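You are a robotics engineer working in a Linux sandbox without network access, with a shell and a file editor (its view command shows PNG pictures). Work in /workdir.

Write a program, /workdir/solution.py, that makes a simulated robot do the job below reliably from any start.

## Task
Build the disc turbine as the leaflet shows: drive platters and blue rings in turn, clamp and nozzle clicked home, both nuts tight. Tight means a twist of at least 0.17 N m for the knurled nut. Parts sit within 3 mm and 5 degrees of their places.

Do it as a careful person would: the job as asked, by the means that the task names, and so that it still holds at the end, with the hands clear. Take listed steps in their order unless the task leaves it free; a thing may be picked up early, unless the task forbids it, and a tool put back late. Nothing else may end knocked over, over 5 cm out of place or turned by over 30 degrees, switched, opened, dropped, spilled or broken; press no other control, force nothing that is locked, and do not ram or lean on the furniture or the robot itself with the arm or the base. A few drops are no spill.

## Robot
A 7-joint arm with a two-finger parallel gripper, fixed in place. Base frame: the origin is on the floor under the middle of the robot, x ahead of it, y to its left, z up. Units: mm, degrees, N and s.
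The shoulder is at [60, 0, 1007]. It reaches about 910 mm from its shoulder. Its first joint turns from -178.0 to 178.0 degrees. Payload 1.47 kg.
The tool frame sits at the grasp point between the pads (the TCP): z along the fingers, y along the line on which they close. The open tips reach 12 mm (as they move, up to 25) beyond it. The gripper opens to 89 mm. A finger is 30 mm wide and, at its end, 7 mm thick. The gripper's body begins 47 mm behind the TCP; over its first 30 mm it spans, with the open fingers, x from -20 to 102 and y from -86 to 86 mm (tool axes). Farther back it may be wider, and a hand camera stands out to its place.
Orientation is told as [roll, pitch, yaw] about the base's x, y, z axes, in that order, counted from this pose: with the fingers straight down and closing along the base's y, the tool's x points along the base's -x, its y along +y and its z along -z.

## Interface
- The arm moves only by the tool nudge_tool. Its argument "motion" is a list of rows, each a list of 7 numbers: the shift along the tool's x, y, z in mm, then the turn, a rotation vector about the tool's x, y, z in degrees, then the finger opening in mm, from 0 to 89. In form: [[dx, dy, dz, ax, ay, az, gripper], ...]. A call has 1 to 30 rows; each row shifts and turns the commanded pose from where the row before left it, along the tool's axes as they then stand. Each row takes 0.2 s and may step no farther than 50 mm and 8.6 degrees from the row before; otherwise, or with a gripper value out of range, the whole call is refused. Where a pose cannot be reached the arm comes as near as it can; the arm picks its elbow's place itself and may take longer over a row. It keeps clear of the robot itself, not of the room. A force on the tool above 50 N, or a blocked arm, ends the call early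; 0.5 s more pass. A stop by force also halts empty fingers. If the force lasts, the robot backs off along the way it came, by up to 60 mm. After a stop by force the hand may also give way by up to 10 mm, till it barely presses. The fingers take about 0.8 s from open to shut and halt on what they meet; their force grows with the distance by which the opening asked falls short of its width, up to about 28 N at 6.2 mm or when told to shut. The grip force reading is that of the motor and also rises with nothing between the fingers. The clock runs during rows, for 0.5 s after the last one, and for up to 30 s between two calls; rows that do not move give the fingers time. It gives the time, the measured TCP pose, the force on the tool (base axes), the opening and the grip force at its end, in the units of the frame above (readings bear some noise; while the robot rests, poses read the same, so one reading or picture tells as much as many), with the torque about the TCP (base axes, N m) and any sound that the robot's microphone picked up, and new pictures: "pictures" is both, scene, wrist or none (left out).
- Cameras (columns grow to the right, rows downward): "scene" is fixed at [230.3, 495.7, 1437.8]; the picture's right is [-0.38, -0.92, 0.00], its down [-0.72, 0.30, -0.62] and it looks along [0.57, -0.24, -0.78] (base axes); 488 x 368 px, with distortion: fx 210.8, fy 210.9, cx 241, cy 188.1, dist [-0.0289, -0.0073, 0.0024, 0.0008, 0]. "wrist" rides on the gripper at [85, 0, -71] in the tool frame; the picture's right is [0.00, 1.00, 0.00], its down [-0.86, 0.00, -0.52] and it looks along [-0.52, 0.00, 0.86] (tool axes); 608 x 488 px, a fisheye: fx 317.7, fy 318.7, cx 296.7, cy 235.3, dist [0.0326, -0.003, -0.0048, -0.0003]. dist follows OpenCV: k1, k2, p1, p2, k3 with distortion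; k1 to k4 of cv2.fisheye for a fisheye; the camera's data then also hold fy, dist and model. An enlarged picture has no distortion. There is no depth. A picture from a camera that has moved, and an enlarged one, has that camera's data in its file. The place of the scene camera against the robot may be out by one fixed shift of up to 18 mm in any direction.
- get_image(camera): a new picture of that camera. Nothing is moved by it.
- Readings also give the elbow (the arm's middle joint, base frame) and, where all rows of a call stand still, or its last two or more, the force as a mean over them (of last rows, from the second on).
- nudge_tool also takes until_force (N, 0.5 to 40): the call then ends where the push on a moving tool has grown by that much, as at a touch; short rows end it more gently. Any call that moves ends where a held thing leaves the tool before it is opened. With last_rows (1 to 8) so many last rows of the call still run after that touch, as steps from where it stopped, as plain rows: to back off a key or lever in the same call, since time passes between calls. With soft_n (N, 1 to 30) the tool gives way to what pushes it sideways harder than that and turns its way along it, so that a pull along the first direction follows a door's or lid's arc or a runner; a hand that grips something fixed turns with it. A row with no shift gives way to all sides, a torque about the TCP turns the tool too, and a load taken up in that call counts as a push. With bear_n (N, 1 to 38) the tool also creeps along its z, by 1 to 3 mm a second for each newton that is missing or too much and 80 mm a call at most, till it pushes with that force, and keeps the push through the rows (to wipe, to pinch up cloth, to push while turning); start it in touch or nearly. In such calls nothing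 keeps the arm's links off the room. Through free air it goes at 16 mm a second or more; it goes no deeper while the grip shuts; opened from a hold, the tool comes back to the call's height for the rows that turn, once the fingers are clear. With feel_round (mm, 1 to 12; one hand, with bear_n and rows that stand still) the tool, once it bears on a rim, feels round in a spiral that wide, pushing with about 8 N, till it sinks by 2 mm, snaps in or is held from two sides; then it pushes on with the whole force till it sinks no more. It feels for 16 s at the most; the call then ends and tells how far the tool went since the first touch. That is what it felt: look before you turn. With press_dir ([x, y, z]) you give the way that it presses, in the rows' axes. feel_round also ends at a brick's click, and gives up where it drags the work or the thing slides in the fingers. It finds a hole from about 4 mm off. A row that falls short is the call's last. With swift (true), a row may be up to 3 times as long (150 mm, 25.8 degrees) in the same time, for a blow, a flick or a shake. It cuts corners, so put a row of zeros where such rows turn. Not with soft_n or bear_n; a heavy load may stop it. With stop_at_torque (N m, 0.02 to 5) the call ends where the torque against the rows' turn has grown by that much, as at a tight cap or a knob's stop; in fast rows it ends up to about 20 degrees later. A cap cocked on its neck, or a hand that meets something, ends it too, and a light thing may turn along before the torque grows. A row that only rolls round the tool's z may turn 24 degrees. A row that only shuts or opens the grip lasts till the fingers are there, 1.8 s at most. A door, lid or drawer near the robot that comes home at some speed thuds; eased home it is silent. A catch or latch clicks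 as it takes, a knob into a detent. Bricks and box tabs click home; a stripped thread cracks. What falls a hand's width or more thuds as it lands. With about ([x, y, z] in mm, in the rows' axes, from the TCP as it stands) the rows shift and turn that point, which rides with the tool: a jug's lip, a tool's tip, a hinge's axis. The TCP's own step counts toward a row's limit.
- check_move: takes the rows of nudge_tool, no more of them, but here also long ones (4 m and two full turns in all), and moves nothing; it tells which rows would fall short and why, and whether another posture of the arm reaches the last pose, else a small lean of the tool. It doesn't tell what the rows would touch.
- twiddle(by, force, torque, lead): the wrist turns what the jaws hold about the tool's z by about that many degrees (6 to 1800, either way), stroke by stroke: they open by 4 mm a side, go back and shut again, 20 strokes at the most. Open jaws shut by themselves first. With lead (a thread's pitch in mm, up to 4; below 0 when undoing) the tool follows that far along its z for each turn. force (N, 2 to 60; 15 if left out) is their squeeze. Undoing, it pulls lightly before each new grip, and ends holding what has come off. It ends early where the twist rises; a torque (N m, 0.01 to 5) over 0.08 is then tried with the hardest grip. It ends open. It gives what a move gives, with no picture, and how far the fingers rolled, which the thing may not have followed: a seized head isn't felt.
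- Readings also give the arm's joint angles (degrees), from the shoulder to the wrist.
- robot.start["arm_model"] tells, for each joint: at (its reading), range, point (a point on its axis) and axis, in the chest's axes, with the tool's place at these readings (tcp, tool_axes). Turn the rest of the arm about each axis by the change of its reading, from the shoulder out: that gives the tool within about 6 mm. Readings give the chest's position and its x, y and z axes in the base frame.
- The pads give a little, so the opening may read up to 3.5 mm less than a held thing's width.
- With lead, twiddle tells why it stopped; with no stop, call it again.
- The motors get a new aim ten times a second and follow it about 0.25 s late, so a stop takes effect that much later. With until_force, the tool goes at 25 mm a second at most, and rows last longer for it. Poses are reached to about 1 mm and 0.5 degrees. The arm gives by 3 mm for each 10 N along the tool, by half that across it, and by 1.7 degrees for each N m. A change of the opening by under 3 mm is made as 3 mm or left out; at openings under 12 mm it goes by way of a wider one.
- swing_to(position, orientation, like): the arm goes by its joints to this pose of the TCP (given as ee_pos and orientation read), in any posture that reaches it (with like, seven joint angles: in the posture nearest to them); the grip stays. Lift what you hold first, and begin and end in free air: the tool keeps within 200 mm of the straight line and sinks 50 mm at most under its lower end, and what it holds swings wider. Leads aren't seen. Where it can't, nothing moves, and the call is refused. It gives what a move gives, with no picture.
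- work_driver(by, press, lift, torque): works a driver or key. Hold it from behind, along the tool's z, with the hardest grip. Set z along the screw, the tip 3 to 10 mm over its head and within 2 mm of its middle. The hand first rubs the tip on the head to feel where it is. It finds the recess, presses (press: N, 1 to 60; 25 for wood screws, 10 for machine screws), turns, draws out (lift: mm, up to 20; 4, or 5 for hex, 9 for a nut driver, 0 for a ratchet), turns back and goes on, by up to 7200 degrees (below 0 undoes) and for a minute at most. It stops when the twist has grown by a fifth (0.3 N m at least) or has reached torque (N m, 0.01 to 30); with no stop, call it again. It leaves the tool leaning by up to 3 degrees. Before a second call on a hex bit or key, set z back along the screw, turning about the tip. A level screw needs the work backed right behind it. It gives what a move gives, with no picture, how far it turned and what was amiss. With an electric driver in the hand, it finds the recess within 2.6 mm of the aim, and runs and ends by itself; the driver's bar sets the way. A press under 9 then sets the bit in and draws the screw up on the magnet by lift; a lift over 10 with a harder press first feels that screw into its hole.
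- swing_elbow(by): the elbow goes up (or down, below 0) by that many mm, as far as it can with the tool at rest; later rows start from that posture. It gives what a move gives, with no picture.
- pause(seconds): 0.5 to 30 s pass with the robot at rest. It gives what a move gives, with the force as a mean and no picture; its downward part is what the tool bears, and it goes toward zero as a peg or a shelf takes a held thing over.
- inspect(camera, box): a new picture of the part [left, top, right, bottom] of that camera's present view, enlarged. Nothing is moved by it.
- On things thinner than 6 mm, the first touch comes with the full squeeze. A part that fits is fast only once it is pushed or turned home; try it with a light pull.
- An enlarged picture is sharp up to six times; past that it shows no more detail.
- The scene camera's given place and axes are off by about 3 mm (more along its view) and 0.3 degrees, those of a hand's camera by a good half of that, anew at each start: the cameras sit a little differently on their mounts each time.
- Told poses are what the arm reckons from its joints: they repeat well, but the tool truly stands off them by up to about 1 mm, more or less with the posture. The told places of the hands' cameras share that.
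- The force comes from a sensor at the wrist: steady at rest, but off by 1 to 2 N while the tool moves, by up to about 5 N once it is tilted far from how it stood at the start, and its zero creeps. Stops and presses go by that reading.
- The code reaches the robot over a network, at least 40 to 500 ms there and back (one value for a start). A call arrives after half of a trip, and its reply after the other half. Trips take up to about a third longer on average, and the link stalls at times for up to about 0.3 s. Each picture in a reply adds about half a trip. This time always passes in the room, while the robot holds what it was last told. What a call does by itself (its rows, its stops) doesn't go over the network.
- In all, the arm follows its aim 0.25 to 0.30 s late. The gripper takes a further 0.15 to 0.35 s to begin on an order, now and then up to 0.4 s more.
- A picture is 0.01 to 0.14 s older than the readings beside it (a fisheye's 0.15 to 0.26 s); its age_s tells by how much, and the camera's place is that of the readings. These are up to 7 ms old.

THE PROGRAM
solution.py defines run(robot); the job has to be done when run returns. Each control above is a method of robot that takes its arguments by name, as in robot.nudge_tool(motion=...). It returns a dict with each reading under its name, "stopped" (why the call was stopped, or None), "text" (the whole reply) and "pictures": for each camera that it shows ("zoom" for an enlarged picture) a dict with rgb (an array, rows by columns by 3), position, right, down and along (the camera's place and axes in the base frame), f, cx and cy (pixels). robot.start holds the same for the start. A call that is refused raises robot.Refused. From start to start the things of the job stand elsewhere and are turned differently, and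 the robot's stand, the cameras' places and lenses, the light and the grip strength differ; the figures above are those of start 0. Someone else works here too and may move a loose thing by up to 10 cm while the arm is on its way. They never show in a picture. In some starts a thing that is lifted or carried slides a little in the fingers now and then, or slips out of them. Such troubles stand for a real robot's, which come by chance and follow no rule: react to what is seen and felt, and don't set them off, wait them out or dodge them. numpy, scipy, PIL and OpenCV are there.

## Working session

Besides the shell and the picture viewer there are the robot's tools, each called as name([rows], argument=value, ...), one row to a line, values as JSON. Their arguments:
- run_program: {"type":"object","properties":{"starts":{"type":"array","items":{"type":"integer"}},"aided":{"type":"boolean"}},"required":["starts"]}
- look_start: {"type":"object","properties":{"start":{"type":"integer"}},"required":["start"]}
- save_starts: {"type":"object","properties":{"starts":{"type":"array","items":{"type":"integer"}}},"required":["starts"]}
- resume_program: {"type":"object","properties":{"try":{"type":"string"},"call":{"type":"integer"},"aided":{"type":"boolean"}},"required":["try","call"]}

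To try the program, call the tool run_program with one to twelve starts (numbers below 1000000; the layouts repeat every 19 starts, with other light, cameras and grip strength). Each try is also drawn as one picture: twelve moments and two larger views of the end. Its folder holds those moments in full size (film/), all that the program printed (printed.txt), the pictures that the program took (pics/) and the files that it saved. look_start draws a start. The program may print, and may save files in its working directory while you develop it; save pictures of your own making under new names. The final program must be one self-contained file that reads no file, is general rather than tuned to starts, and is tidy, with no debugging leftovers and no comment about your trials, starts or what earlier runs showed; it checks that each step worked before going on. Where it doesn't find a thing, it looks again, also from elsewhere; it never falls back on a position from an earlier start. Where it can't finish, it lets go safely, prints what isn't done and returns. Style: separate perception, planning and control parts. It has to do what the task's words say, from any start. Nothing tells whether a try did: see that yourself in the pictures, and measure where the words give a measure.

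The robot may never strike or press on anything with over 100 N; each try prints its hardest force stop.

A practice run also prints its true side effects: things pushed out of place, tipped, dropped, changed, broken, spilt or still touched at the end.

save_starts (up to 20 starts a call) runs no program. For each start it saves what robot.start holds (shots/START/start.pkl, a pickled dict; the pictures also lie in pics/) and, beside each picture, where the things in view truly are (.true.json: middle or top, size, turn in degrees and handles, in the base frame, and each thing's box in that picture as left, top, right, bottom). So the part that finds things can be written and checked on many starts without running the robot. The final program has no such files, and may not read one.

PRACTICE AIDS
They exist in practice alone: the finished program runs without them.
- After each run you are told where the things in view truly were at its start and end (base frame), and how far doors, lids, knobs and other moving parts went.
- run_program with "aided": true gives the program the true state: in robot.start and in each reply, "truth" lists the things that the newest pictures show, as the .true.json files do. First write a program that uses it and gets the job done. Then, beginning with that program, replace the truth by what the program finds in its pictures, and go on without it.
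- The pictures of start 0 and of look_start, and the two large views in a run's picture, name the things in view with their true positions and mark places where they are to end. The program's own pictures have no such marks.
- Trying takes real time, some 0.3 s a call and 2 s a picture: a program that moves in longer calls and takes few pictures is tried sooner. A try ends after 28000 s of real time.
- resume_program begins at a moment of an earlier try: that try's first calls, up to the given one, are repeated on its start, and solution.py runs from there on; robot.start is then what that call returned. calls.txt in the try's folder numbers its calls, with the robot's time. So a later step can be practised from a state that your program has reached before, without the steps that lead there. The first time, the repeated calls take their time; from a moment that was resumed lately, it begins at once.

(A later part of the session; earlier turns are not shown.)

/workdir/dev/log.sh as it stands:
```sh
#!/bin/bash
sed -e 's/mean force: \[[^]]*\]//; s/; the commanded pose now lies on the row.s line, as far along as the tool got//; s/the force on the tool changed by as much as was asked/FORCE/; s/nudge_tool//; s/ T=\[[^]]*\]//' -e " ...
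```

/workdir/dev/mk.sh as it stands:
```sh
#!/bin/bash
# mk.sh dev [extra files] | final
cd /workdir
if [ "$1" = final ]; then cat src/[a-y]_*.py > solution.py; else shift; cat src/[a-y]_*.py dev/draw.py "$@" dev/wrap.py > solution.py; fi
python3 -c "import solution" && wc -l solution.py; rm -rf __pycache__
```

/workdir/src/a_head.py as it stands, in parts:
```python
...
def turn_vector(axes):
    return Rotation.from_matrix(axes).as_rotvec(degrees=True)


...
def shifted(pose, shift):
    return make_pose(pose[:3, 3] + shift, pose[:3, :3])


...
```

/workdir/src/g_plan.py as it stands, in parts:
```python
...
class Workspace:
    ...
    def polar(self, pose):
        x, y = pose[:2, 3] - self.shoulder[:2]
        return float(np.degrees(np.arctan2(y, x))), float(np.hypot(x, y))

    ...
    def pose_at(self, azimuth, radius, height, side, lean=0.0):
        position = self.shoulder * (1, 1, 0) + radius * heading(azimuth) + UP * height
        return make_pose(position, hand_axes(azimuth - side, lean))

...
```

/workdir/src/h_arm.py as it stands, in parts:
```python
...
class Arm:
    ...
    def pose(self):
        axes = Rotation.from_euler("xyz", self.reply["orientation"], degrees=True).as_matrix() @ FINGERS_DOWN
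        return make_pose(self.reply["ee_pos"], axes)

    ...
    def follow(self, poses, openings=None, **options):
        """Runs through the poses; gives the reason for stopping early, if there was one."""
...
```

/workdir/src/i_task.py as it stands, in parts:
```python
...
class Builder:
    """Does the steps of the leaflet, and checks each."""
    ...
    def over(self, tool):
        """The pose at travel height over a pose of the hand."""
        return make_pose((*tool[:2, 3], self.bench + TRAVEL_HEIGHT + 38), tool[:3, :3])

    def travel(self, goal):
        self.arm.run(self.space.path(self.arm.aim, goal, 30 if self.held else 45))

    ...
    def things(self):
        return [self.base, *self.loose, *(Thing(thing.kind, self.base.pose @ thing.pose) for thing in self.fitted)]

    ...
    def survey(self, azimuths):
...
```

```bash
cd /workdir; dev/log.sh runs/009_start20 | cut -c1-200 | grep -v '^#' | sed -n 1,140p | cut -c1-150
```

```text
 fit base score 0.61 at [586.82 367.72 741.24] yaw 48.5 tilt 0.0 change [-0.2 1.39 1.52 -0.01 0.01 -0.18]
 fit base score 0.64 at [587.01 366.13 741.61] yaw 48.6 tilt 0.0 change [-0.01 -0.21 1.9 -0. 0.02 -0.15]
 fit base score 0.52 at [582.74 367.6 739.03] yaw 48.5 tilt 0.0 change [-4.3 1.26 -0.69 0. -0. -0.17]
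 fit base score 0.60 at [584.95 368.64 741.01] yaw 48.5 tilt 0.0 change [-2.09 2.31 1.3 -0.01 -0. -0.15]
 mount [-1.41 -2.19 0.62] [-0.12 0.07 0.05] base [585.54 366.84 740. ] 48.52
 mount [-1.4 -2.32 0.84] [-0.12 0.07 0.05] base [585.54 366.84 739.74] 48.51
== hub
 fit hub score 0.79 at [233.88 397.3 739.61] yaw -0.0 tilt 0.0 change [-0.8 -0.09 -0.7 0. 0. -0.03]
 fit hub score 0.78 at [233.8 397.39 739.6 ] yaw -0.0 tilt 0.0 change [-0.08 0.09 -0.01 0. 0. -0.01]
 truth rotor hub [585,366,864,0] y-121.0
 fit hub score 0.77 at [584.67 366.39 844.55] yaw -41.6 tilt 0.3 change [0.3 0.46 0.14 0.05 0.07 0. ]
 fit base score 0.78 at [585.46 367.01 739.87] yaw 48.5 tilt 0.0 change [-0.08 0.17 0.13 -0.01 0. -0.01]
 short by [ 0.07 -0.14 -0.11]
 truth rotor hub [586,367,778,0] y-121.0
 fit hub score 0.85 at [585.58 367.28 758.28] yaw 48.5 tilt 0.0 change [ 0.12 0.25 -21.39 0.06 -0. 0. ]
 error [ 0.12 0.27 -0.39] 0.0
== platter 1
 fit platter score 0.88 at [290.6 489.45 761.14] yaw -0.0 tilt 0.0 change [-1.12 -0.45 -0.49 0. -0. -0. ]
 fit platter score 0.79 at [290.52 489.29 761.11] yaw -0.0 tilt 0.0 change [-0.08 -0.16 -0.03 0. -0. -0.01]
 truth drive platter [585,368,865,1] y-46.0
 fit platter score 0.78 at [584.71 367.42 864.3 ] yaw -1.4 tilt 0.7 change [-0.22 0.34 0.21 -0.79 -0.16 0. ]
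 fit base score 0.74 at [585.47 366.97 739.66] yaw 48.6 tilt 0.0 change [ 0. -0.04 -0.21 -0. -0. 0.05]
 short by [ 0.28 -0.15 0.72]
 truth drive platter [587,367,764,0] y-46.0
 fit platter score 0.85 at [586.38 367.35 763.22] yaw 48.6 tilt 0.1 change [ 0.79 0.1 -12.85 0.09 -0.04 0. ]
 error [0.79 0.1 1.15] 0.1
== ring 1
 fit ring score 0.83 at [517.87 137.71 758.15] yaw 0.0 tilt 0.0 change [-0.92 0.67 -0.72 -0. 0. -0. ]
 fit ring score 0.81 at [517.96 137.38 757.8 ] yaw 0.0 tilt 0.0 change [ 0.09 -0.33 -0.35 -0. 0. -0. ]
 truth spacer ring [585,367,859,0] y-25.0
 fit ring score 0.79 at [584.49 367.73 855.66] yaw 18.4 tilt 1.2 change [-0.56 0.31 0.24 -0.1 -0.91 0. ]
 fit base score 0.83 at [585.32 366.97 739.59] yaw 48.5 tilt 0.0 change [-0.15 0.01 -0.07 -0. 0. -0.07]
 short by [ 0.63 -0.63 2.8 ]
 truth spacer ring [586,367,767,0] y-24.0
 fit ring score 0.86 at [585.56 366.76 764.51] yaw 48.5 tilt 0.1 change [ 0.12 -0.49 -13.03 -0.11 -0.04 -0. ]
 error [ 0.12 -0.49 0.97] 0.1
== platter 2
 fit platter score 0.88 at [386.25 455.3 761.25] yaw -0.0 tilt 0.0 change [-1.32 -0.18 -0.24 0. -0. -0. ]
 fit platter score 0.79 at [386.17 455.1 761.15] yaw -0.0 tilt 0.0 change [-0.07 -0.2 -0.1 0. -0. 0.01]
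 fit platter score 0.79 at [584.63 367.97 864.02] yaw -1.4 tilt 0.7 change [-0.42 0.29 0.13 -0.78 -0.54 0.02]
 fit base score 0.82 at [585.3 367.01 739.78] yaw 48.5 tilt 0.0 change [-0.02 0.03 0.19 -0. 0. 0.01]
 short by [0.46 0.38 1.27]
 truth drive platter [586,367,770,0] y-46.0
 fit platter score 0.83 at [585.67 367.33 768.61] yaw 48.5 tilt 0.1 change [ 0.26 0.04 -13.13 0.11 0.02 -0. ]
 error [0.26 0.04 0.87] 0.1
== ring 2
 fit ring score 0.85 at [557.6 179.64 758.14] yaw -0.0 tilt 0.0 change [-1.49 1.02 0.52 0. -0. -0. ]
 fit ring score 0.83 at [557.79 179.72 757.96] yaw -0.0 tilt 0.0 change [ 0.19 0.07 -0.18 -0. 0. -0. ]
 fit ring score 0.81 at [584.74 366.64 855.62] yaw 18.3 tilt 0.4 change [-0.03 0.26 1.14 -0.03 -0.32 0. ]
 fit base score 0.78 at [585.64 366.73 739.61] yaw 48.5 tilt 0.0 change [ 0.35 -0.28 -0.17 -0. 0. 0. ]
 short by [-0.19 -0.9 1.7 ]
 truth spacer ring [586,367,772,0] y-23.0
 fit ring score 0.86 at [585.67 366.92 770.33] yaw 48.5 tilt 0.1 change [ -0.09 -0.1 -12.78 0. 0.08 -0. ]
 error [-0.09 -0.09 1.22] 0.1
== platter 3
 fit platter score 0.88 at [351. 550.83 761.17] yaw 0.0 tilt 0.0 change [-1.5 -0.12 -0.27 0. -0. 0. ]
 fit platter score 0.81 at [351.23 550.19 761.19] yaw -0.0 tilt 0.0 change [ 0.23 -0.64 0.03 0. -0. -0. ]
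 fit platter score 0.78 at [585.32 368.22 865.06] yaw -21.5 tilt 0.6 change [-0.42 0.3 -0.27 -0.9 -0.22 0. ]
 fit base score 0.79 at [585.42 367.09 739.91] yaw 48.5 tilt 0.0 change [-0.22 0.36 0.31 -0. 0. -0.01]
 short by [0.43 0.04 1.43]
 truth drive platter [587,367,775,0] y-73.0
 fit platter score 0.87 at [586.07 367.38 774.31] yaw 48.5 tilt 0.1 change [ 0.53 0.01 -6.11 0.08 -0.04 0. ]
 error [0.53 0.01 0.89] 0.1
== ring 3
 fit ring score 0.85 at [597.81 221.75 757.95] yaw -0.0 tilt 0.0 change [-1.35 0.86 0.59 0. -0. -0. ]
 fit ring score 0.82 at [597.47 221.47 757.77] yaw -0.0 tilt 0.0 change [-0.34 -0.28 -0.18 -0. -0. -0. ]
 truth spacer ring [584,368,858,0] y-26.0
 fit ring score 0.81 at [583.98 368.35 855.84] yaw 18.5 tilt 0.5 change [-0.81 0.22 -0.07 0.18 -0.38 -0.01]
 fit base score 0.77 at [585.36 367.04 739.88] yaw 48.5 tilt 0.0 change [-0.06 -0.05 -0.03 -0. -0. 0.01]
ring 3: stopped in row 7: the held thing left the tool; the commanded pose is now the measured one
 truth drive platter [587,368,769,0] y-46.0; spacer ring [585,368,786,29] y-30.0
 fit ring score 0.86 at [637.77 263.9 757.6 ] yaw 0.0 tilt 0.0 change [-0.99 0.8 -0.49 -0. -0. -0. ]
 fit ring score 0.82 at [637.54 263.88 757.83] yaw 0.0 tilt 0.0 change [-0.23 -0.02 0.23 -0. -0. -0. ]
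 truth spacer ring [587,368,858,0] y-25.0
 fit ring score 0.77 at [586.17 367.65 855.78] yaw 18.2 tilt 0.3 change [ 0.12 0.5 0.05 -0.03 -0.26 0. ]
 fit base score 0.76 at [585.29 366.78 739.82] yaw 48.5 tilt 0.0 change [-0.07 -0.25 -0.06 -0. 0. -0.01]
 short by [2.28 1.33 8.5 ]
 truth spacer ring [586,367,778,0] y-31.0; spacer ring [586,367,782,0] y-32.0
 fit ring score 0.76 at [585.28 366.8 779.56] yaw 48.5 tilt 0.2 change [-0.14 -0.28 -2.32 -0.17 0.01 -0. ]
 error [-0.14 -0.28 4.68] 0.2
ring 3: it does not sit right
 fit ring score 0.76 at [585.23 366.84 779.56] yaw 48.5 tilt 0.2 change [-0.19 -0.23 -2.33 -0.16 -0. -0. ]
 fit ring score 0.79 at [585.45 367.04 779.43] yaw 48.5 tilt 0.3 change [ 0.05 -0.05 -2.45 0.3 0.12 -0. ]
 error [ 0.04 -0.03 4.55] 0.3
ring 3: it does not sit right
 fit ring score 0.79 at [585.49 366.93 779.48] yaw 48.5 tilt 0.3 change [ 0.08 -0.16 -2.4 0.3 0.11 -0. ]
 fit ring score 0.81 at [585.61 367.07 778.88] yaw 48.5 tilt 0.2 change [ 0.2 -0.01 -3.01 0.23 0.12 -0. ]
 error [ 0.2 -0. 3.99] 0.2
ring 3: it does not sit right
 fit ring score 0.80 at [585.67 367.04 778.96] yaw 48.5 tilt 0.2 change [ 0.26 -0.04 -2.92 0.23 0.1 -0. ]
 fit ring score 0.83 at [585.71 367.51 779.26] yaw 48.5 tilt 0.2 change [ 0.29 0.43 -2.63 0.22 -0.06 0. ]
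 error [0.3 0.44 4.37] 0.2
ring 3: it does not sit right
 fit ring score 0.83 at [585.79 367.48 779.36] yaw 48.5 tilt 0.2 change [ 0.37 0.39 -2.52 0.24 -0.06 0. ]
 fit ring score 0.82 at [585.95 367.47 779.54] yaw 48.5 tilt 0.1 change [ 0.54 0.39 -2.34 0.06 0.06 -0. ]
 error [0.54 0.4 4.66] 0.1
ring 3: it does not sit right
Traceback (most recent call last):
 File "solution.py",line 1454,in run
 try: _run(_Proxy(robot))
 ~~~~^^^^^^^^^^^^^^^
 File "solution.py",line 1385,in run
 Builder(robot).build()
 ~~~~~~~~~~~~~~~~~~~~^^
 File "solution.py",line 1132,in build
 self.complete(self.steps[0])
 ~~~~~~~~~~~~~^^^^^^^^^^^^^^^
 File "solution.py",line 1156,in complete
 raise Setback(f"{step.name} could not be fitted")
<run_path>.Setback: ring 3 could not be fitted

real 751 calls 220
```

```bash
cd /workdir && dev/log.sh runs/009_start32 | cut -c1-200 | grep -v '^#' | head -20; ls runs/009_start32 runs/009_start20
```

```text
 fit base score 0.63 at [529.05 259.48 739.95] yaw 144.9 tilt 0.0 change [ 2.15 -0.1 -0.98 -0.01 0. -0.06]
 fit base score 0.58 at [527.75 259.67 740.13] yaw 145.1 tilt 0.0 change [ 0.85 0.07 -0.8 0. 0.01 0.12]
 truth leaflet [753,535,873,0] y-42.0
 fit base score 0.77 at [528.21 261.85 740.43] yaw 144.9 tilt 0.0 change [ 1.3 2.26 -0.5 -0. -0.01 -0.04]
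 fit base score 0.65 at [529.47 261.54 740.18] yaw 144.9 tilt 0.0 change [ 2.56 1.96 -0.76 -0.01 -0. -0. ]
 mount [ 0.58 -1.4 -0.27] [-0.12 0.06 0.03] base [528.45 260.68 740. ] 144.94
 mount [ 0.58 -1.74 0.3 ] [-0.12 0.06 0.03] base [528.45 260.68 739.34] 144.94
== hub
Traceback (most recent call last):
 File "solution.py",line 1454,in run
 try: _run(_Proxy(robot))
 ~~~~^^^^^^^^^^^^^^^
 File "solution.py",line 1385,in run
 Builder(robot).build()
 ~~~~~~~~~~~~~~~~~~~~^^
 File "solution.py",line 1132,in build
 self.complete(self.steps[0])
 ~~~~~~~~~~~~~^^^^^^^^^^^^^^^
 File "solution.py",line 1142,in complete
 self.take(step)
runs/009_start20:
calls.txt
film
film.png
fits0.jpg
fits1.jpg
fits2.jpg
log.pkl
pics
printed.txt
solution.py

runs/009_start32:
calls.txt
film
film.png
fits0.jpg
log.pkl
pics
printed.txt
solution.py
```

```bash
cd /workdir && dev/log.sh runs/009_start20 | awk '/== ring 3/{f=1} f' | head -34 | cut -c1-250
```

```text
== ring 3
#133 r3 {8} t=256.4 p=[597.9,220.5,879.3] o=[0.1,0.0,59.8] F=[0.1,-0.1,0.2] w=46.0 J=[58,34,-45,96,27,62,126] 
 fit ring score 0.85 at [597.81 221.75 757.95] yaw -0.0 tilt 0.0 change [-1.35 0.86 0.59 0. -0. -0. ]
#135 r2 {8} t=259.0 p=[596.8,221.6,796.3] o=[0.1,0.0,59.8] F=[0.1,-0.1,0.5] w=46.0 J=[56,41,-40,99,32,52,122] 
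 fit ring score 0.82 at [597.47 221.47 757.77] yaw -0.0 tilt 0.0 change [-0.34 -0.28 -0.18 -0. -0. -0. ]
#137 r2 {6,uf: 6.0} t=261.2 p=[596.7,221.2,781.2] o=[0.1,0.0,59.8] F=[-0.1,-0.2,0.3] w=46.0 J=[55,42,-39,99,33,50,122] 
#138 r2 {1} t=263.2 p=[596.7,221.2,781.4] o=[0.1,0.0,59.8] F=[0.0,0.0,0.3] w=32.8 J=[55,42,-39,99,33,50,122] 
#139 r3 {10} t=265.9 p=[596.7,221.4,880.1] o=[0.1,0.0,59.7] F=[-0.3,-0.3,0.2] w=32.8 J=[58,33,-44,96,26,61,126] 
#140 r4 {10} t=268.6 p=[583.9,366.9,879.4] o=[0.0,0.0,78.3] F=[-0.2,-0.2,0.2] w=32.8 J=[59,43,-36,77,26,68,123] 
 truth spacer ring [584,368,858,0] y-26.0
 fit ring score 0.81 at [583.98 368.35 855.84] yaw 18.5 tilt 0.5 change [-0.81 0.22 -0.07 0.18 -0.38 -0.01]
 fit base score 0.77 at [585.36 367.04 739.88] yaw 48.5 tilt 0.0 change [-0.06 -0.05 -0.03 -0. -0. 0.01]
#143 r6 {7} t=271.4 p=[584.4,366.1,824.9] o=[0.1,0.1,78.3] F=[0.0,-0.1,0.4] w=0.0 J=[59,47,-34,80,28,62,122] stopped in row 7: the held thing left the tool; the commanded pose is now the measured one
ring 3: stopped in row 7: the held thing left the tool; the commanded pose is now the measured one
#144 r3 {1} t=272.9 p=[585.0,366.2,825.6] o=[0.0,0.1,78.3] F=[0.1,0.1,0.3] w=46.0 J=[58,47,-34,80,28,62,122] 
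#145 r2 {7} t=275.0 p=[585.1,365.8,881.0] o=[0.0,0.1,78.3] F=[0.1,0.0,0.3] w=46.0 J=[59,43,-35,76,25,68,123] 
#146 r2 {5} t=276.7 p=[585.1,365.8,880.9] o=[0.0,0.1,78.3] F=[0.1,0.1,0.1] w=46.0 J=[59,43,-35,76,25,68,123] 
#147 r3 {7} t=279.3 p=[640.1,263.0,880.9] o=[0.0,0.1,54.6] F=[0.1,-0.1,0.3] w=46.0 J=[51,44,-40,78,28,68,135] 
 truth drive platter [587,368,769,0] y-46.0; spacer ring [585,368,786,29] y-30.0
 fit ring score 0.86 at [637.77 263.9 757.6 ] yaw 0.0 tilt 0.0 change [-0.99 0.8 -0.49 -0. -0. -0. ]
#149 r3 {8} t=281.9 p=[639.2,264.2,797.1] o=[0.0,0.1,54.6] F=[-0.1,0.0,0.1] w=46.0 J=[50,50,-36,82,32,59,133] 
 fit ring score 0.82 at [637.54 263.88 757.83] yaw 0.0 tilt 0.0 change [-0.23 -0.02 0.23 -0. -0. -0. ]
#151 r2 {6,uf: 6.0} t=284.1 p=[638.4,263.6,782.6] o=[0.0,0.1,54.6] F=[0.0,-0.1,0.4] w=46.0 J=[51,51,-37,82,34,58,132] 
#152 r3 {1} t=286.1 p=[638.5,263.7,782.8] o=[0.0,0.1,54.6] F=[0.0,0.0,0.5] w=33.5 J=[51,51,-37,82,34,58,132] 
#153 r5 {10} t=288.8 p=[638.8,263.4,881.3] o=[0.0,0.1,54.6] F=[0.1,0.0,0.3] w=33.5 J=[52,44,-40,78,29,68,134] 
#154 r4 {8} t=291.2 p=[586.8,368.0,880.8] o=[0.0,0.1,72.8] F=[-0.1,-0.2,0.3] w=33.5 J=[58,44,-35,76,25,68,129] 
 truth spacer ring [587,368,858,0] y-25.0
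 fit ring score 0.77 at [586.17 367.65 855.78] yaw 18.2 tilt 0.3 change [ 0.12 0.5 0.05 -0.03 -0.26 0. ]
 fit base score 0.76 at [585.29 366.78 739.82] yaw 48.5 tilt 0.0 change [-0.07 -0.25 -0.06 -0. 0. -0.01]
#157 r3 {6} t=293.8 p=[587.2,367.2,821.3] o=[0.0,0.1,72.8] F=[-0.2,0.1,0.3] w=33.5 J=[59,48,-35,79,29,62,127] 
#158 r4 {4} t=295.2 p=[587.0,367.3,817.9] o=[-0.2,0.1,72.8] F=[1.0,-0.9,1.8] w=33.5 J=[59,48,-35,79,29,61,127] 
#159 r6 {4} t=296.7 p=[586.6,367.7,817.9] o=[-0.2,0.1,72.8] F=[1.3,-1.2,2.5] w=33.5 J=[59,48,-35,79,29,61,127] 
#160 r7 {4} t=298.2 p=[586.1,368.3,819.1] o=[-0.2,0.1,72.8] F=[1.5,-1.3,2.9] w=33.5 J=[59,48,-35,80,29,61,127] 
#161 r7 {4} t=299.7 p=[586.2,367.5,818.5] o=[-0.2,0.1,72.8] F=[1.4,-0.8,2.8] w=33.5 J=[59,48,-35,80,29,61,127] 
```

```bash
cd /workdir && for s in 25 27; do dev/log.sh runs/009_start$s | grep -v '^#' | grep -v '^ fit\|^ truth' | tr '\n' ' ' | sed 's/==/\n==/g' | cut -c1-250; done
```

```text
 mount [ 1.32 -0.95 -3.44] [0.01 0.1 0.06] base [408.56 394.97 740. ] 129.66  mount [ 1.32 -1.09 -3.22] [0.01 0.1 0.06] base [408.56 394.97 739.74] 129.66 
== hub  short by [ 0.25 -0.15 0.18]  error [ 0.13 -0.18 -0.22] 0.1 
== platter 1  short by [-0.3 0.3 0.49]  error [0.79 0.06 0.15] 0.3 
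== ring 1  short by [ 0.76 -0.47 2.14]  error [ 0.82 -0.04 0.27] 0.4 
== platter 2  short by [-0.44 0.36 0.27]  error [-0.59 -0.1 0.57] 0.2 
== ring 2  short by [-0.43 -0.85 0.86]  error [ 0.46 -0.13 0.35] 0.5 
== platter 3  short by [-0.5 0.35 1.22]  error [0.58 0.31 0.84] 0.2 
== ring 3  short by [ 0.08 -0.03 3.55]  error [-0.14 0.84 0.62] 0.4 
== platter 4  short by [0.69 0.67 1.57]  error [0.98 0.71 0.4 ] 0.1 
== ring 4  short by [-0.23 -0.2 2.49]  error [-0.37 0.98 0.7 ] 0.0 
== platter 5  short by [0.3 0.23 1.76]  error [-0.74 -0.43 -0. ] 0.2 
== clamp  short by [0.18 0. 2.79]  error [-0.3 0.27 1.36] 0.2 
== casing  short by [-0.88 -0.63 -0.57]  error [ 0.26 0.83 -0.29] 0.2 
== nozzle  short by [-0.56 0.21 4.86]  error [-0.14 -0.49 -0.2 ] 0.6 
== cover  short by [-0.13 0.27 -0.65]  error [-0.22 0.31 -0.36] 0.2 
== nut 1  short by [-0.48 -0.02 10.68] nut 1: it did not go in  short by [0.55 0.49 6.66]  error [-0.48 0.4 0.29] 0.7 
== nut 2  short by [-0.93 0.21 6.13]  error [-1.22 -0.33 0.57] 0.4 real 2266 calls 388 
 mount [-0.9 0.51 0.18] [-0.01 -0.06 -0.03] base [ 530.41 -139.2 740. ] 97.08  mount [-0.9 0.08 0.91] [-0. -0.06 -0.03] base [ 530.41 -139.2 739.14] 97.08 
== hub  short by [0.18 0.53 0.28]  error [0.26 0.29 0.19] 0.1 
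== platter 1  short by [-0.57 0.05 0.22]  error [-1.27 -0.43 0.38] 0.3 
== ring 1  short by [-0.22 -0.72 1.14]  error [-0.47 -0.94 0.04] 0.1 
== platter 2  short by [0.05 0.05 1.18]  error [ 0.17 -0.39 0.46] 0.1 
== ring 2  short by [-0.37 -0.07 2.01]  error [-0.07 -0.85 0.43] 0.1 
== platter 3  short by [ 0.25 -0.19 1.44]  error [-0.13 -0.68 0.26] 0.1 
== ring 3  short by [0.35 0.18 2.02]  error [-0.44 -0.38 0.69] 0.2 
== platter 4  short by [-0.68 -0.64 2.25]  error [-0.71 -0.73 0. ] 0.1 
== ring 4  short by [ 0.62 -0.37 1.3 ]  error [-0.15 -1.09 0.47] 0.1 
== platter 5  short by [-0.6 -0.08 1.3 ]  error [ 0.22 -0.75 0.14] 0.1 
== clamp clamp: it is no longer where it was seen  short by [-1.42 1.12 1.54]  error [-0.62 0.03 0.8 ] 0.3 
== casing  short by [0. 3.32 2.36]  error [ 0.02 -0.04 0.06] 0.3 
== nozzle  short by [ 0.66 -0.23 4.84]  error [-1.4 -0.15 -1.51] 1.9 nozzle: it does not sit right  error [-1.29 -1. -1. ] 1.5 
== cover  short by [ 0.83 0.08 -0.41]  error [ 1.51 0.31 -0.38] 0.3 
== nut 1  short by [-1.77 -0.15 10.19] nut 1: it did not go in  short by [-0.59 0.08 6.39]  error [-0.55 0.92 0.28] 0.4 
== nut 2  short by [-0.32 0.66 12.39] nut 2: it did not go in  short by [-0.11 -0.25 6.12]  error [-0.02 1.12 0.66] 0.5 real 2471 calls 409 
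```

```bash
cd /workdir && dev/log.sh runs/009_start27 | sed 's/ J=\[[^]]*\]//' | awk '/== clamp/{f=1} /== casing/{f=0} f' | grep -v 'w=88.8' | cut -c1-170; dev/log.sh runs/009_start27 | grep -n 'truth.*clamp'
```

```text
== clamp
#201 r3 {10} t=368.6 p=[321.8,-209.1,877.7] o=[-0.2,-0.1,43.8] F=[0.3,0.3,-0.1] w=45.2 
 fit clamp score 0.92 at [ 322.65 -209.42 739.16] yaw -0.0 tilt 0.0 change [ 0.02 0.65 0.66 -0. 0. -0. ]
#203 r3 {8} t=371.2 p=[321.4,-209.0,783.4] o=[-0.1,-0.2,43.8] F=[0.2,0.3,-0.2] w=45.2 
 truth platter clamp [407,-207,745,0] y74.0
 fit clamp score 0.11 at [ 323.79 -210.49 739.34] yaw -0.0 tilt 0.0 change [ 1.14 -1.08 0.18 0. -0. 0. ]
clamp: it is no longer where it was seen
#205 r3 {12} t=374.6 p=[321.5,-208.4,878.0] o=[-0.2,-0.1,43.8] F=[0.2,0.3,-0.2] w=45.2 
#222 r3 {9} t=412.1 p=[405.5,-207.9,878.8] o=[0.0,-0.1,-121.0] F=[0.2,0.1,-0.4] w=44.8 
 fit clamp score 0.92 at [ 406.08 -207.39 739.55] yaw -0.0 tilt 0.0 change [ 0.12 0.93 0.5 -0. 0. -0. ]
#224 r3 {8} t=414.6 p=[406.0,-207.5,783.2] o=[0.0,0.0,-120.9] F=[0.2,0.3,-0.3] w=44.8 
 fit clamp score 0.91 at [ 406.34 -206.8 739.22] yaw -0.0 tilt 0.0 change [ 0.26 0.6 -0.33 -0. 0. 0. ]
#226 r2 {6,uf: 6.0} t=416.8 p=[406.3,-206.7,765.5] o=[0.0,0.0,-120.9] F=[-0.1,0.3,-0.4] w=44.8 
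#227 r3 {1} t=418.6 p=[406.2,-206.7,765.5] o=[0.0,0.0,-120.9] F=[-0.1,0.2,-0.3] w=32.5 
#228 r6 {11} t=421.5 p=[406.2,-206.6,879.7] o=[0.0,-0.1,-120.9] F=[0.1,0.2,-0.7] w=32.5 
#229 r6 {10} t=424.2 p=[530.9,-138.9,879.4] o=[0.0,0.2,-104.1] F=[0.1,0.0,-0.4] w=32.5 
 truth platter clamp [531,-138,858,0] y91.0
 fit clamp score 0.81 at [ 530.46 -138.9 852.68] yaw 16.8 tilt 0.3 change [-0.17 -0.43 0.43 -0.24 -0.43 -0. ]
 fit base score 0.71 at [ 530.49 -139.5 739.41] yaw 97.1 tilt 0.1 change [ 0.04 -0.34 0.26 -0. -0. -0.05]
#232 r4 {6} t=426.8 p=[530.8,-139.0,824.6] o=[0.0,0.2,-104.0] F=[0.2,0.2,-0.4] w=32.5 
#233 r3 {4} t=428.2 p=[531.4,-139.7,820.3] o=[0.0,0.2,-104.1] F=[0.1,0.2,-0.4] w=32.5 
#234 r4 {4} t=429.7 p=[531.5,-139.5,820.8] o=[0.0,0.2,-104.0] F=[0.3,0.1,-0.6] w=32.5 
#235 r10 {16,uf: 7.0} t=431.9 p=[531.4,-139.4,817.2] o=[0.0,0.2,-104.0] F=[-0.4,0.4,-0.4] w=32.5 stopped in row 8: FORCE
#236 r127 {3,'bear_n': 8.0,'feel_round': 2.5} t=449.2 p=[530.1,-138.0,814.4] o=[0.3,0.1,-104.9] F=[2.2,-4.2,7.8] w=32.5 | the tool went since the first touch: [-1.7,1.3,-
#237 r7 {1} t=450.1 p=[530.1,-138.0,814.4] o=[0.3,0.1,-104.9] F=[2.2,-4.2,7.8] w=32.5 
 short by [-1.42 1.12 1.54]
#238 r9 {2} t=451.2 p=[530.1,-138.0,814.3] o=[0.3,0.0,-104.0] F=[0.8,-2.4,11.6] w=32.5 
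#239 r9 {2} t=452.2 p=[530.2,-138.0,814.0] o=[0.5,0.1,-103.9] F=[0.3,-1.4,14.8] w=32.5 
#240 r7 {2} t=453.3 p=[530.2,-138.4,812.7] o=[0.6,0.1,-104.0] F=[1.2,-1.6,17.4] w=32.5 heard: snap
#241 r8 {2} t=454.4 p=[530.2,-138.3,812.7] o=[0.5,0.0,-103.2] F=[2.1,-4.2,7.9] w=32.5 
#242 r10 {1} t=456.3 p=[530.1,-138.4,812.6] o=[0.5,0.0,-103.1] F=[0.4,0.1,-0.3] w=45.5 
#243 r3 {7} t=458.4 p=[527.9,-135.8,873.0] o=[-0.3,0.2,-103.2] F=[0.3,0.1,-0.3] w=45.5 
 truth platter clamp [530,-138,793,0] y91.0
 fit clamp score 0.91 at [ 530.14 -139.13 786.94] yaw 97.1 tilt 0.3 change [-0.61 0.04 -6.2 -0.24 0.12 -0. ]
 error [-0.62 0.03 0.8 ] 0.3
242: truth platter clamp [407,-207,745,0] y74.0
263: truth platter clamp [531,-138,858,0] y91.0
279: truth platter clamp [530,-138,793,0] y91.0
```

```bash
cd /workdir && dev/log.sh runs/009_start27 | sed 's/ J=\[[^]]*\]//' | awk '/== casing/{f=1} /== cover/{f=0} f' | cut -c1-170 | sed -n '10,22p;32,75p'
```

```text
 truth turbine casing [538,-135,864,1] y98.0
 fit casing score 0.42 at [ 527.67 -136.26 841.3 ] yaw 98.3 tilt 1.1 change [ 0.37 0.2 0.16 -0.12 -0.07 -0.01]
 fit base score 0.60 at [ 529.79 -138.88 738.81] yaw 96.9 tilt 0.1 change [-0.69 0.63 -0.6 -0. 0.01 -0.16]
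#255 r5 {4} t=477.3 p=[529.7,-137.1,849.6] o=[-0.5,-0.6,143.8] F=[-0.6,0.2,3.2] w=80.0 
#256 r9 {4} t=478.8 p=[531.7,-139.5,846.3] o=[-1.2,-1.0,143.7] F=[1.9,-1.2,3.6] w=80.0 
#257 r10 {4} t=480.3 p=[531.7,-139.5,846.5] o=[-1.1,-0.9,143.9] F=[2.4,-0.9,3.1] w=80.0 
#258 r10 {4} t=481.8 p=[531.0,-139.7,847.2] o=[-1.2,-0.8,143.8] F=[3.3,-0.6,3.3] w=80.0 
#259 r34 {30,uf: 7.0} t=487.6 p=[531.3,-139.4,787.9] o=[-0.9,-0.5,143.7] F=[1.3,-0.4,-1.7] w=80.0 stopped in row 26: FORCE
 short by [0. 3.32 2.36]
#260 r5 {1} t=488.9 p=[531.5,-139.5,789.2] o=[-0.9,-0.5,143.7] F=[0.4,0.4,-0.4] w=88.8 
#261 r3 {8} t=491.1 p=[531.4,-139.6,880.2] o=[-0.9,-0.4,143.6] F=[0.3,0.2,-0.4] w=88.8 
 truth turbine casing [540,-137,777,0] y97.0
 fit casing score 0.52 at [ 529.82 -138.9 754.16] yaw 97.4 tilt 0.3 change [ 0.1 0.03 0.06 -0.32 -0.51 -179.53]
#270 r5 {11} t=506.8 p=[580.4,-132.8,879.8] o=[-0.2,0.0,97.3] F=[0.0,0.1,-0.6] w=14.0 
 truth air nozzle [580,-133,862,0] y37.0
 fit nozzle score 0.55 at [ 580.55 -132.52 844.57] yaw 37.1 tilt 0.5 change [ 0.01 -0.08 -0.07 -0.09 -0.43 0.23]
 fit base score 0.59 at [ 530.65 -138.96 739.48] yaw 97.1 tilt 0.1 change [ 0.86 -0.08 0.67 -0. -0. 0.18]
#273 r6 {5} t=509.3 p=[581.5,-132.4,841.7] o=[-0.3,0.9,97.8] F=[0.0,0.1,-0.2] w=14.0 
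#274 r7 {4} t=510.8 p=[580.7,-132.5,837.0] o=[-0.3,0.9,97.8] F=[0.3,0.2,-0.5] w=14.0 
#275 r7 {4} t=512.2 p=[581.6,-132.3,837.8] o=[-0.3,0.9,97.8] F=[0.3,0.1,-0.3] w=14.0 
#276 r8 {4} t=513.7 p=[581.2,-131.1,837.8] o=[-0.3,0.9,97.8] F=[0.1,0.1,-0.4] w=14.0 
#277 r8 {4} t=515.2 p=[580.5,-132.8,837.5] o=[-0.3,0.9,97.8] F=[0.2,0.2,-0.4] w=14.0 
#278 r19 {19,uf: 7.0} t=518.6 p=[581.4,-132.6,831.5] o=[-0.5,0.9,97.8] F=[-0.1,0.4,0.7] w=14.0 stopped in row 14: FORCE
 short by [ 0.66 -0.23 4.84]
#279 r9 {2} t=519.7 p=[581.4,-132.8,831.4] o=[-0.3,0.7,97.8] F=[0.9,-0.2,4.0] w=14.0 
#280 r8 {2} t=520.8 p=[581.3,-132.8,831.4] o=[-0.5,0.6,97.8] F=[0.8,0.5,6.6] w=14.0 
#281 r7 {2} t=521.9 p=[581.3,-132.8,831.3] o=[-0.6,0.7,97.8] F=[-0.1,-0.1,9.6] w=14.0 
#282 r7 {2} t=523.0 p=[580.6,-132.7,829.6] o=[-0.7,0.8,97.7] F=[0.5,-1.0,10.7] w=14.0 
#283 r7 {2} t=524.0 p=[581.0,-132.6,828.8] o=[-0.7,0.8,97.7] F=[-0.8,-0.6,13.3] w=14.0 
#284 r8 {2} t=525.1 p=[580.1,-132.6,825.2] o=[-0.8,0.9,97.7] F=[1.6,-0.6,11.4] w=14.0 heard: snap
#285 r10 {3} t=526.4 p=[579.7,-132.5,825.1] o=[-0.7,0.8,97.8] F=[2.7,0.7,-0.1] w=14.0 
#286 r6 {1} t=527.7 p=[579.7,-132.5,825.0] o=[-0.6,0.8,97.8] F=[0.7,0.0,-0.2] w=26.0 
#287 r3 {7} t=529.8 p=[580.2,-132.8,879.8] o=[-0.6,0.8,97.8] F=[0.4,0.1,-0.3] w=26.0 
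 truth air nozzle [580,-133,807,2] y38.0
 fit nozzle score 0.65 at [ 579.84 -132.39 789.91] yaw 97.6 tilt 1.9 change [-1.43 -0.7 -8.51 1.96 -0.13 0.05]
 error [-1.4 -0.15 -1.51] 1.9
nozzle: it does not sit right
#289 r2 {5} t=531.8 p=[580.3,-132.8,879.8] o=[-0.6,0.8,97.8] F=[0.5,0.1,-0.3] w=26.0 
#290 r2 {5} t=533.5 p=[580.3,-132.8,879.8] o=[-0.6,0.8,97.8] F=[0.6,0.1,-0.3] w=26.0 
 fit nozzle score 0.64 at [ 579.79 -132.32 789.72] yaw 97.6 tilt 1.9 change [-1.48 -0.63 -8.71 1.97 -0.13 0.08]
#292 r7 {27} t=539.9 p=[579.8,-132.7,879.9] o=[-0.3,0.2,-82.4] F=[0.5,0.1,-0.4] w=26.0 
#293 r2 {4} t=541.4 p=[580.0,-132.6,856.0] o=[-0.4,0.2,-82.4] F=[0.5,0.0,0.0] w=26.0 
#294 r2 {4} t=542.9 p=[580.1,-132.5,852.0] o=[-0.4,0.2,-82.4] F=[0.4,0.2,-0.2] w=26.0 
#295 r3 {8,uf: 6.0} t=545.2 p=[579.4,-133.0,825.6] o=[-0.4,0.2,-82.4] F=[0.3,0.1,-0.2] w=26.0 
#296 r6 {1} t=546.5 p=[580.0,-132.7,825.7] o=[-0.3,0.2,-82.4] F=[2.0,0.3,0.1] w=14.0 
#297 r12 {7,uf: 5.0} t=548.0 p=[580.2,-132.7,825.6] o=[-0.3,0.2,-82.4] F=[1.1,0.3,0.3] w=14.0 stopped in row 5: FORCE
#298 r10 {1} t=548.9 p=[580.2,-132.7,825.6] o=[-0.3,0.2,-82.4] F=[0.9,0.3,0.0] w=14.0 
#299 r6 {1} t=550.0 p=[580.1,-132.7,825.6] o=[-0.4,0.2,-82.4] F=[0.3,0.1,0.0] w=26.0 
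#300 r3 {7} t=552.0 p=[579.5,-132.7,879.5] o=[-0.3,0.2,-82.4] F=[0.4,0.1,-0.4] w=26.0 
 fit nozzle score 0.63 at [ 579.95 -133.24 790.42] yaw 98.4 tilt 1.5 change [-1.54 -1.36 -8.01 1.3 -0.92 0.81]
 error [-1.29 -1. -1. ] 1.5
```

```bash
cd /workdir && for s in 25 27; do dev/log.sh runs/009_start$s | sed 's/ J=\[[^]]*\]//' | awk '/== nut 1/{f=1} f' | cut -c1-330 | sed -n '10,32p'; done
```

```text
 fit nut score 0.70 at [441.6 353.1 842.77] yaw 9.3 tilt 0.5 change [-0.29 -0.09 0.83 -0.01 0.3 0. ]
 fit base score 0.77 at [408.89 395.1 739.66] yaw 129.6 tilt 0.0 change [-0.25 1.13 -0.25 -0. -0.01 0.05]
#295 r3 {4} t=526.0 p=[440.7,354.9,858.6] o=[-0.2,-0.8,-31.2] F=[0.1,-0.3,-0.3] w=23.0 
#296 r2 {4} t=527.4 p=[441.4,355.4,855.0] o=[-0.2,-0.8,-31.2] F=[0.1,0.1,-0.7] w=23.0 
#297 r8 {22,uf: 7.0} t=529.5 p=[441.0,356.3,852.4] o=[-0.2,-0.7,-31.2] F=[0.2,0.0,-0.7] w=23.0 stopped in row 7: FORCE
 short by [-0.48 -0.02 10.68]
nut 1: it did not go in
#298 r3 {7} t=531.6 p=[440.9,356.1,880.3] o=[-0.1,-0.8,-31.2] F=[-0.2,0.2,-0.9] w=23.0 
#299 r3 {5} t=533.3 p=[441.7,354.9,880.0] o=[0.1,-0.3,-30.7] F=[0.2,0.0,-0.4] w=23.0 
 fit nut score 0.71 at [441.67 355.14 844.76] yaw 9.8 tilt 2.4 change [ 0.64 0.27 -0.79 0.24 2.18 0.01]
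 fit base score 0.79 at [408.49 394.91 739.68] yaw 129.7 tilt 0.1 change [-0.4 -0.19 0.02 -0.01 -0.01 0.02]
#302 r2 {4} t=535.4 p=[440.9,355.2,859.2] o=[0.1,-2.6,-30.7] F=[-0.1,0.1,-0.3] w=23.0 
#303 r3 {4} t=536.8 p=[441.0,355.4,855.4] o=[0.1,-2.6,-30.7] F=[-0.1,0.0,-0.6] w=23.0 
#304 r2 {4} t=538.3 p=[440.2,354.6,854.7] o=[0.0,-2.6,-30.7] F=[0.2,-0.2,-0.4] w=23.0 
#305 r3 {4} t=539.8 p=[440.7,355.9,855.0] o=[0.1,-2.6,-30.7] F=[0.3,-0.2,-0.7] w=23.0 
#306 r2 {4} t=541.3 p=[440.3,355.4,855.3] o=[0.0,-2.6,-30.7] F=[0.2,-0.2,-0.5] w=23.0 
#307 r13 {22,uf: 7.0} t=543.8 p=[439.9,356.2,847.6] o=[0.1,-2.5,-30.7] F=[-1.7,2.0,0.4] w=23.0 stopped in row 9: FORCE
 short by [0.55 0.49 6.66]
#308 r4 {1} t=545.0 p=[440.4,355.2,847.5] o=[0.1,-2.5,-30.7] F=[0.0,-0.3,-0.2] w=35.3 
#309 r2 {6} t=546.9 p=[440.3,355.3,879.7] o=[0.2,-2.5,-30.7] F=[0.2,-0.3,-0.4] w=35.3 
 fit nut score 0.69 at [441.02 355.33 811.92] yaw 129.7 tilt 0.5 change [-0.49 0.44 -0.8 0.01 0.52 0.01]
#311 r3 {7} t=549.3 p=[441.8,353.9,880.3] o=[-0.2,-0.2,-17.0] F=[-0.2,0.0,-0.4] w=35.3 
#312 r2 {3} t=550.6 p=[442.1,354.3,867.5] o=[-0.2,-0.2,-17.1] F=[0.1,0.0,-0.1] w=35.3 
 truth knurled nut [533,-191,853,0] y-125.0
 fit nut score 0.68 at [ 532.42 -190.69 842.29] yaw 6.4 tilt 0.2 change [ 0.59 -0.41 0.27 -0.12 0.62 -0. ]
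 fit base score 0.50 at [ 530.85 -139.51 739.13] yaw 96.7 tilt 0.1 change [ 2.97 -0.08 -0.18 -0. 0. -0.25]
#331 r4 {4} t=601.7 p=[535.7,-192.1,859.2] o=[-0.8,-1.2,-105.7] F=[0.4,0.3,-0.7] w=22.8 
#332 r3 {4} t=603.2 p=[536.9,-191.4,856.0] o=[-0.8,-1.2,-105.7] F=[0.7,0.3,-0.4] w=22.8 
#333 r3 {4} t=604.7 p=[537.2,-192.4,855.6] o=[-0.8,-1.2,-105.7] F=[0.5,0.3,-0.6] w=22.8 
#334 r3 {4} t=606.2 p=[537.2,-192.5,856.3] o=[-0.8,-1.2,-105.7] F=[0.6,0.2,-0.7] w=22.8 
#335 r3 {4} t=607.7 p=[538.1,-191.4,856.0] o=[-0.8,-1.2,-105.7] F=[0.8,0.5,-0.6] w=22.8 
#336 r12 {22,uf: 7.0} t=609.9 p=[537.5,-191.0,852.2] o=[-0.7,-1.2,-105.7] F=[-1.2,1.8,-0.4] w=22.8 stopped in row 8: FORCE
 short by [-1.77 -0.15 10.19]
nut 1: it did not go in
#337 r6 {7} t=612.0 p=[537.4,-191.5,879.8] o=[-0.8,-1.2,-105.7] F=[0.4,0.3,-0.8] w=22.8 
#338 r4 {5} t=613.7 p=[537.8,-192.6,880.0] o=[-0.4,-0.9,-105.2] F=[0.3,0.5,-0.8] w=22.8 
 truth knurled nut [538,-192,854,1] y-123.0
 fit nut score 0.69 at [ 537.48 -192.17 843.28] yaw 6.9 tilt 0.4 change [-0.3 0.19 -0.09 -0.2 0.47 -0. ]
 fit base score 0.41 at [ 530.84 -139.83 739.22] yaw 96.5 tilt 0.1 change [-0.02 -0.32 0.09 -0. 0. -0.16]
#341 r4 {4} t=615.8 p=[537.3,-192.6,860.8] o=[-0.8,-1.2,-105.7] F=[0.5,0.2,-0.5] w=22.8 
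#342 r3 {4} t=617.3 p=[537.0,-191.4,857.7] o=[-0.8,-1.2,-105.7] F=[0.6,0.3,-0.6] w=22.8 
#343 r18 {22,uf: 7.0} t=620.6 p=[536.7,-190.8,848.4] o=[-0.8,-1.2,-105.7] F=[0.6,0.9,0.0] w=22.8 stopped in row 13: FORCE
 short by [-0.59 0.08 6.39]
#344 r13 {5} t=623.7 p=[538.0,-191.5,848.2] o=[-1.3,-0.6,-61.1] F=[0.7,0.2,-0.2] w=23.2 
#345 r34 {12,'stop_at_torque': 0.07} t=628.4 p=[537.0,-190.3,848.5] o=[-0.5,1.5,18.5] F=[-1.7,0.4,0.2] w=22.8 
#346 r14 {15} t=633.2 p=[537.7,-191.3,847.2] o=[-1.3,-0.3,-61.3] F=[0.3,0.4,-0.1] w=23.2 
```

```bash
cd /workdir && cat dev/lib.py dev/tsurvey.py dev/draw.py; cat > dev/e4.py <<'E'
def run(robot):
    b = Builder(robot)
    b.survey(np.arange(-60, 101, 20))
    for t in b.things(): print('found', t.kind.name, t.pose[:3,3].round(), round(t.score,2))
    a = b.arm
    rng = np.random.default_rng(int(abs(robot.start['ee_pos'][0])*10))
    az, r = b.space.polar(b.base.pose)
    b.travel(b.over(b.space.pose_at(az, r, 0, 60)))
    for k in range(45):
        mode = k // 9
        d = [np.zeros(3), np.array([0,0,-1.0]), np.array([0.3,0,0]), np.array([0,0,4.0*(-1)**k]), np.array([0,0,15.0*(-1)**k])][mode]
        a.follow([shifted(a.aim, d*s) for s in (0.5, 1)])
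        print('E', mode, (a.pose[:3,3]-a.aim[:3,3]).round(2), turn_vector(a.pose[:3,:3]@a.aim[:3,:3].T).round(2))
    print(' '*3000)
E
dev/mk.sh dev dev/e4.py
```

```text
import sys,pickle,glob,time,os
for f in sorted(glob.glob('/workdir/src/[a-y]_*.py')): exec(compile(open(f).read(),f,'exec'))
from PIL import Image
def rpy(p,o): return make_pose(p,Rotation.from_euler('xyz',o,degrees=True).as_matrix()@FINGERS_DOWN)
exec(open('/workdir/dev/draw.py').read())
exec(open('dev/lib.py').read())
ims=[]
for f in sorted(glob.glob('runs/007*/survey.pkl')):
    P=pickle.load(open(f,'rb')); t0=time.time()
    V=[View.of(p,np.eye(4),[(hand_shape(89),rpy(*p['tool']))]) for p in P]
    T={(t['name'].split()[-1],*t['centre'][:2]):t for p in P for t in p['truth']}
    top=TopView(V,white_of(V)); known=[]; print(f,top.white.round(3))
    for k in KINDS:
        c=find_things(top,k,740,known); known+=c[:k.count]
        def err(t):
            p=carry(t.pose,(0,-9.5 if k is CASING else 0,0))
            return min([np.hypot(p[0]-x,p[1]-y) for n,x,y in T if n==k.name]+[999])
        print('  ',k.name,' '.join(f'{t.score:.2f}/{t.merit:.2f}'+(f'({err(t):.1f})' if err(t)<9 else 'X') for t in c[:k.count+2]))
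    print('   time',time.time()-t0)
    ims.append(cv2.cvtColor((top.layer('bench',740)*255).astype(np.uint8),cv2.COLOR_GRAY2RGB))
sheet(ims,'pics/m.png',3,600)
def overlay(v,items,scale=1,crop=False,blockers=(),text=''):
    im=cv2.resize(v.rgb,None,fx=scale,fy=scale,interpolation=cv2.INTER_CUBIC); al=[np.zeros((0,2))]
    for k,(sh,po) in enumerate(items):
        _,px,_=v.edges_of(sh,po,blockers); al.append(px)
        for u in px: cv2.circle(im,(int(((u[0]+.5)*scale-.5)*16),int(((u[1]+.5)*scale-.5)*16)),12,(0,255,0),-1,cv2.LINE_AA,4)
    al=np.vstack(al)
    if crop and len(al):
        c=(al.min(0)+al.max(0))/2*scale; h=int((al.max(0)-al.min(0)).max()*.62*scale)+10
        im=cv2.getRectSubPix(im,(2*h,2*h),tuple(map(float,c)))
    if text:
        im=cv2.resize(im,(640,640),interpolation=cv2.INTER_AREA); cv2.putText(im,text,(4,22),0,.7,(255,0,255),2)
    return im
def sheet(ims,out,cols=4,size=490):
    from PIL import Image
    ims=[cv2.resize(i,(size,size),interpolation=cv2.INTER_AREA) for i in ims]
    while len(ims)%cols: ims.append(ims[0]*0)
    Image.fromarray(np.vstack([np.hstack(ims[i:i+cols]) for i in range(0,len(ims),cols)])).save(out)
1473 solution.py
```

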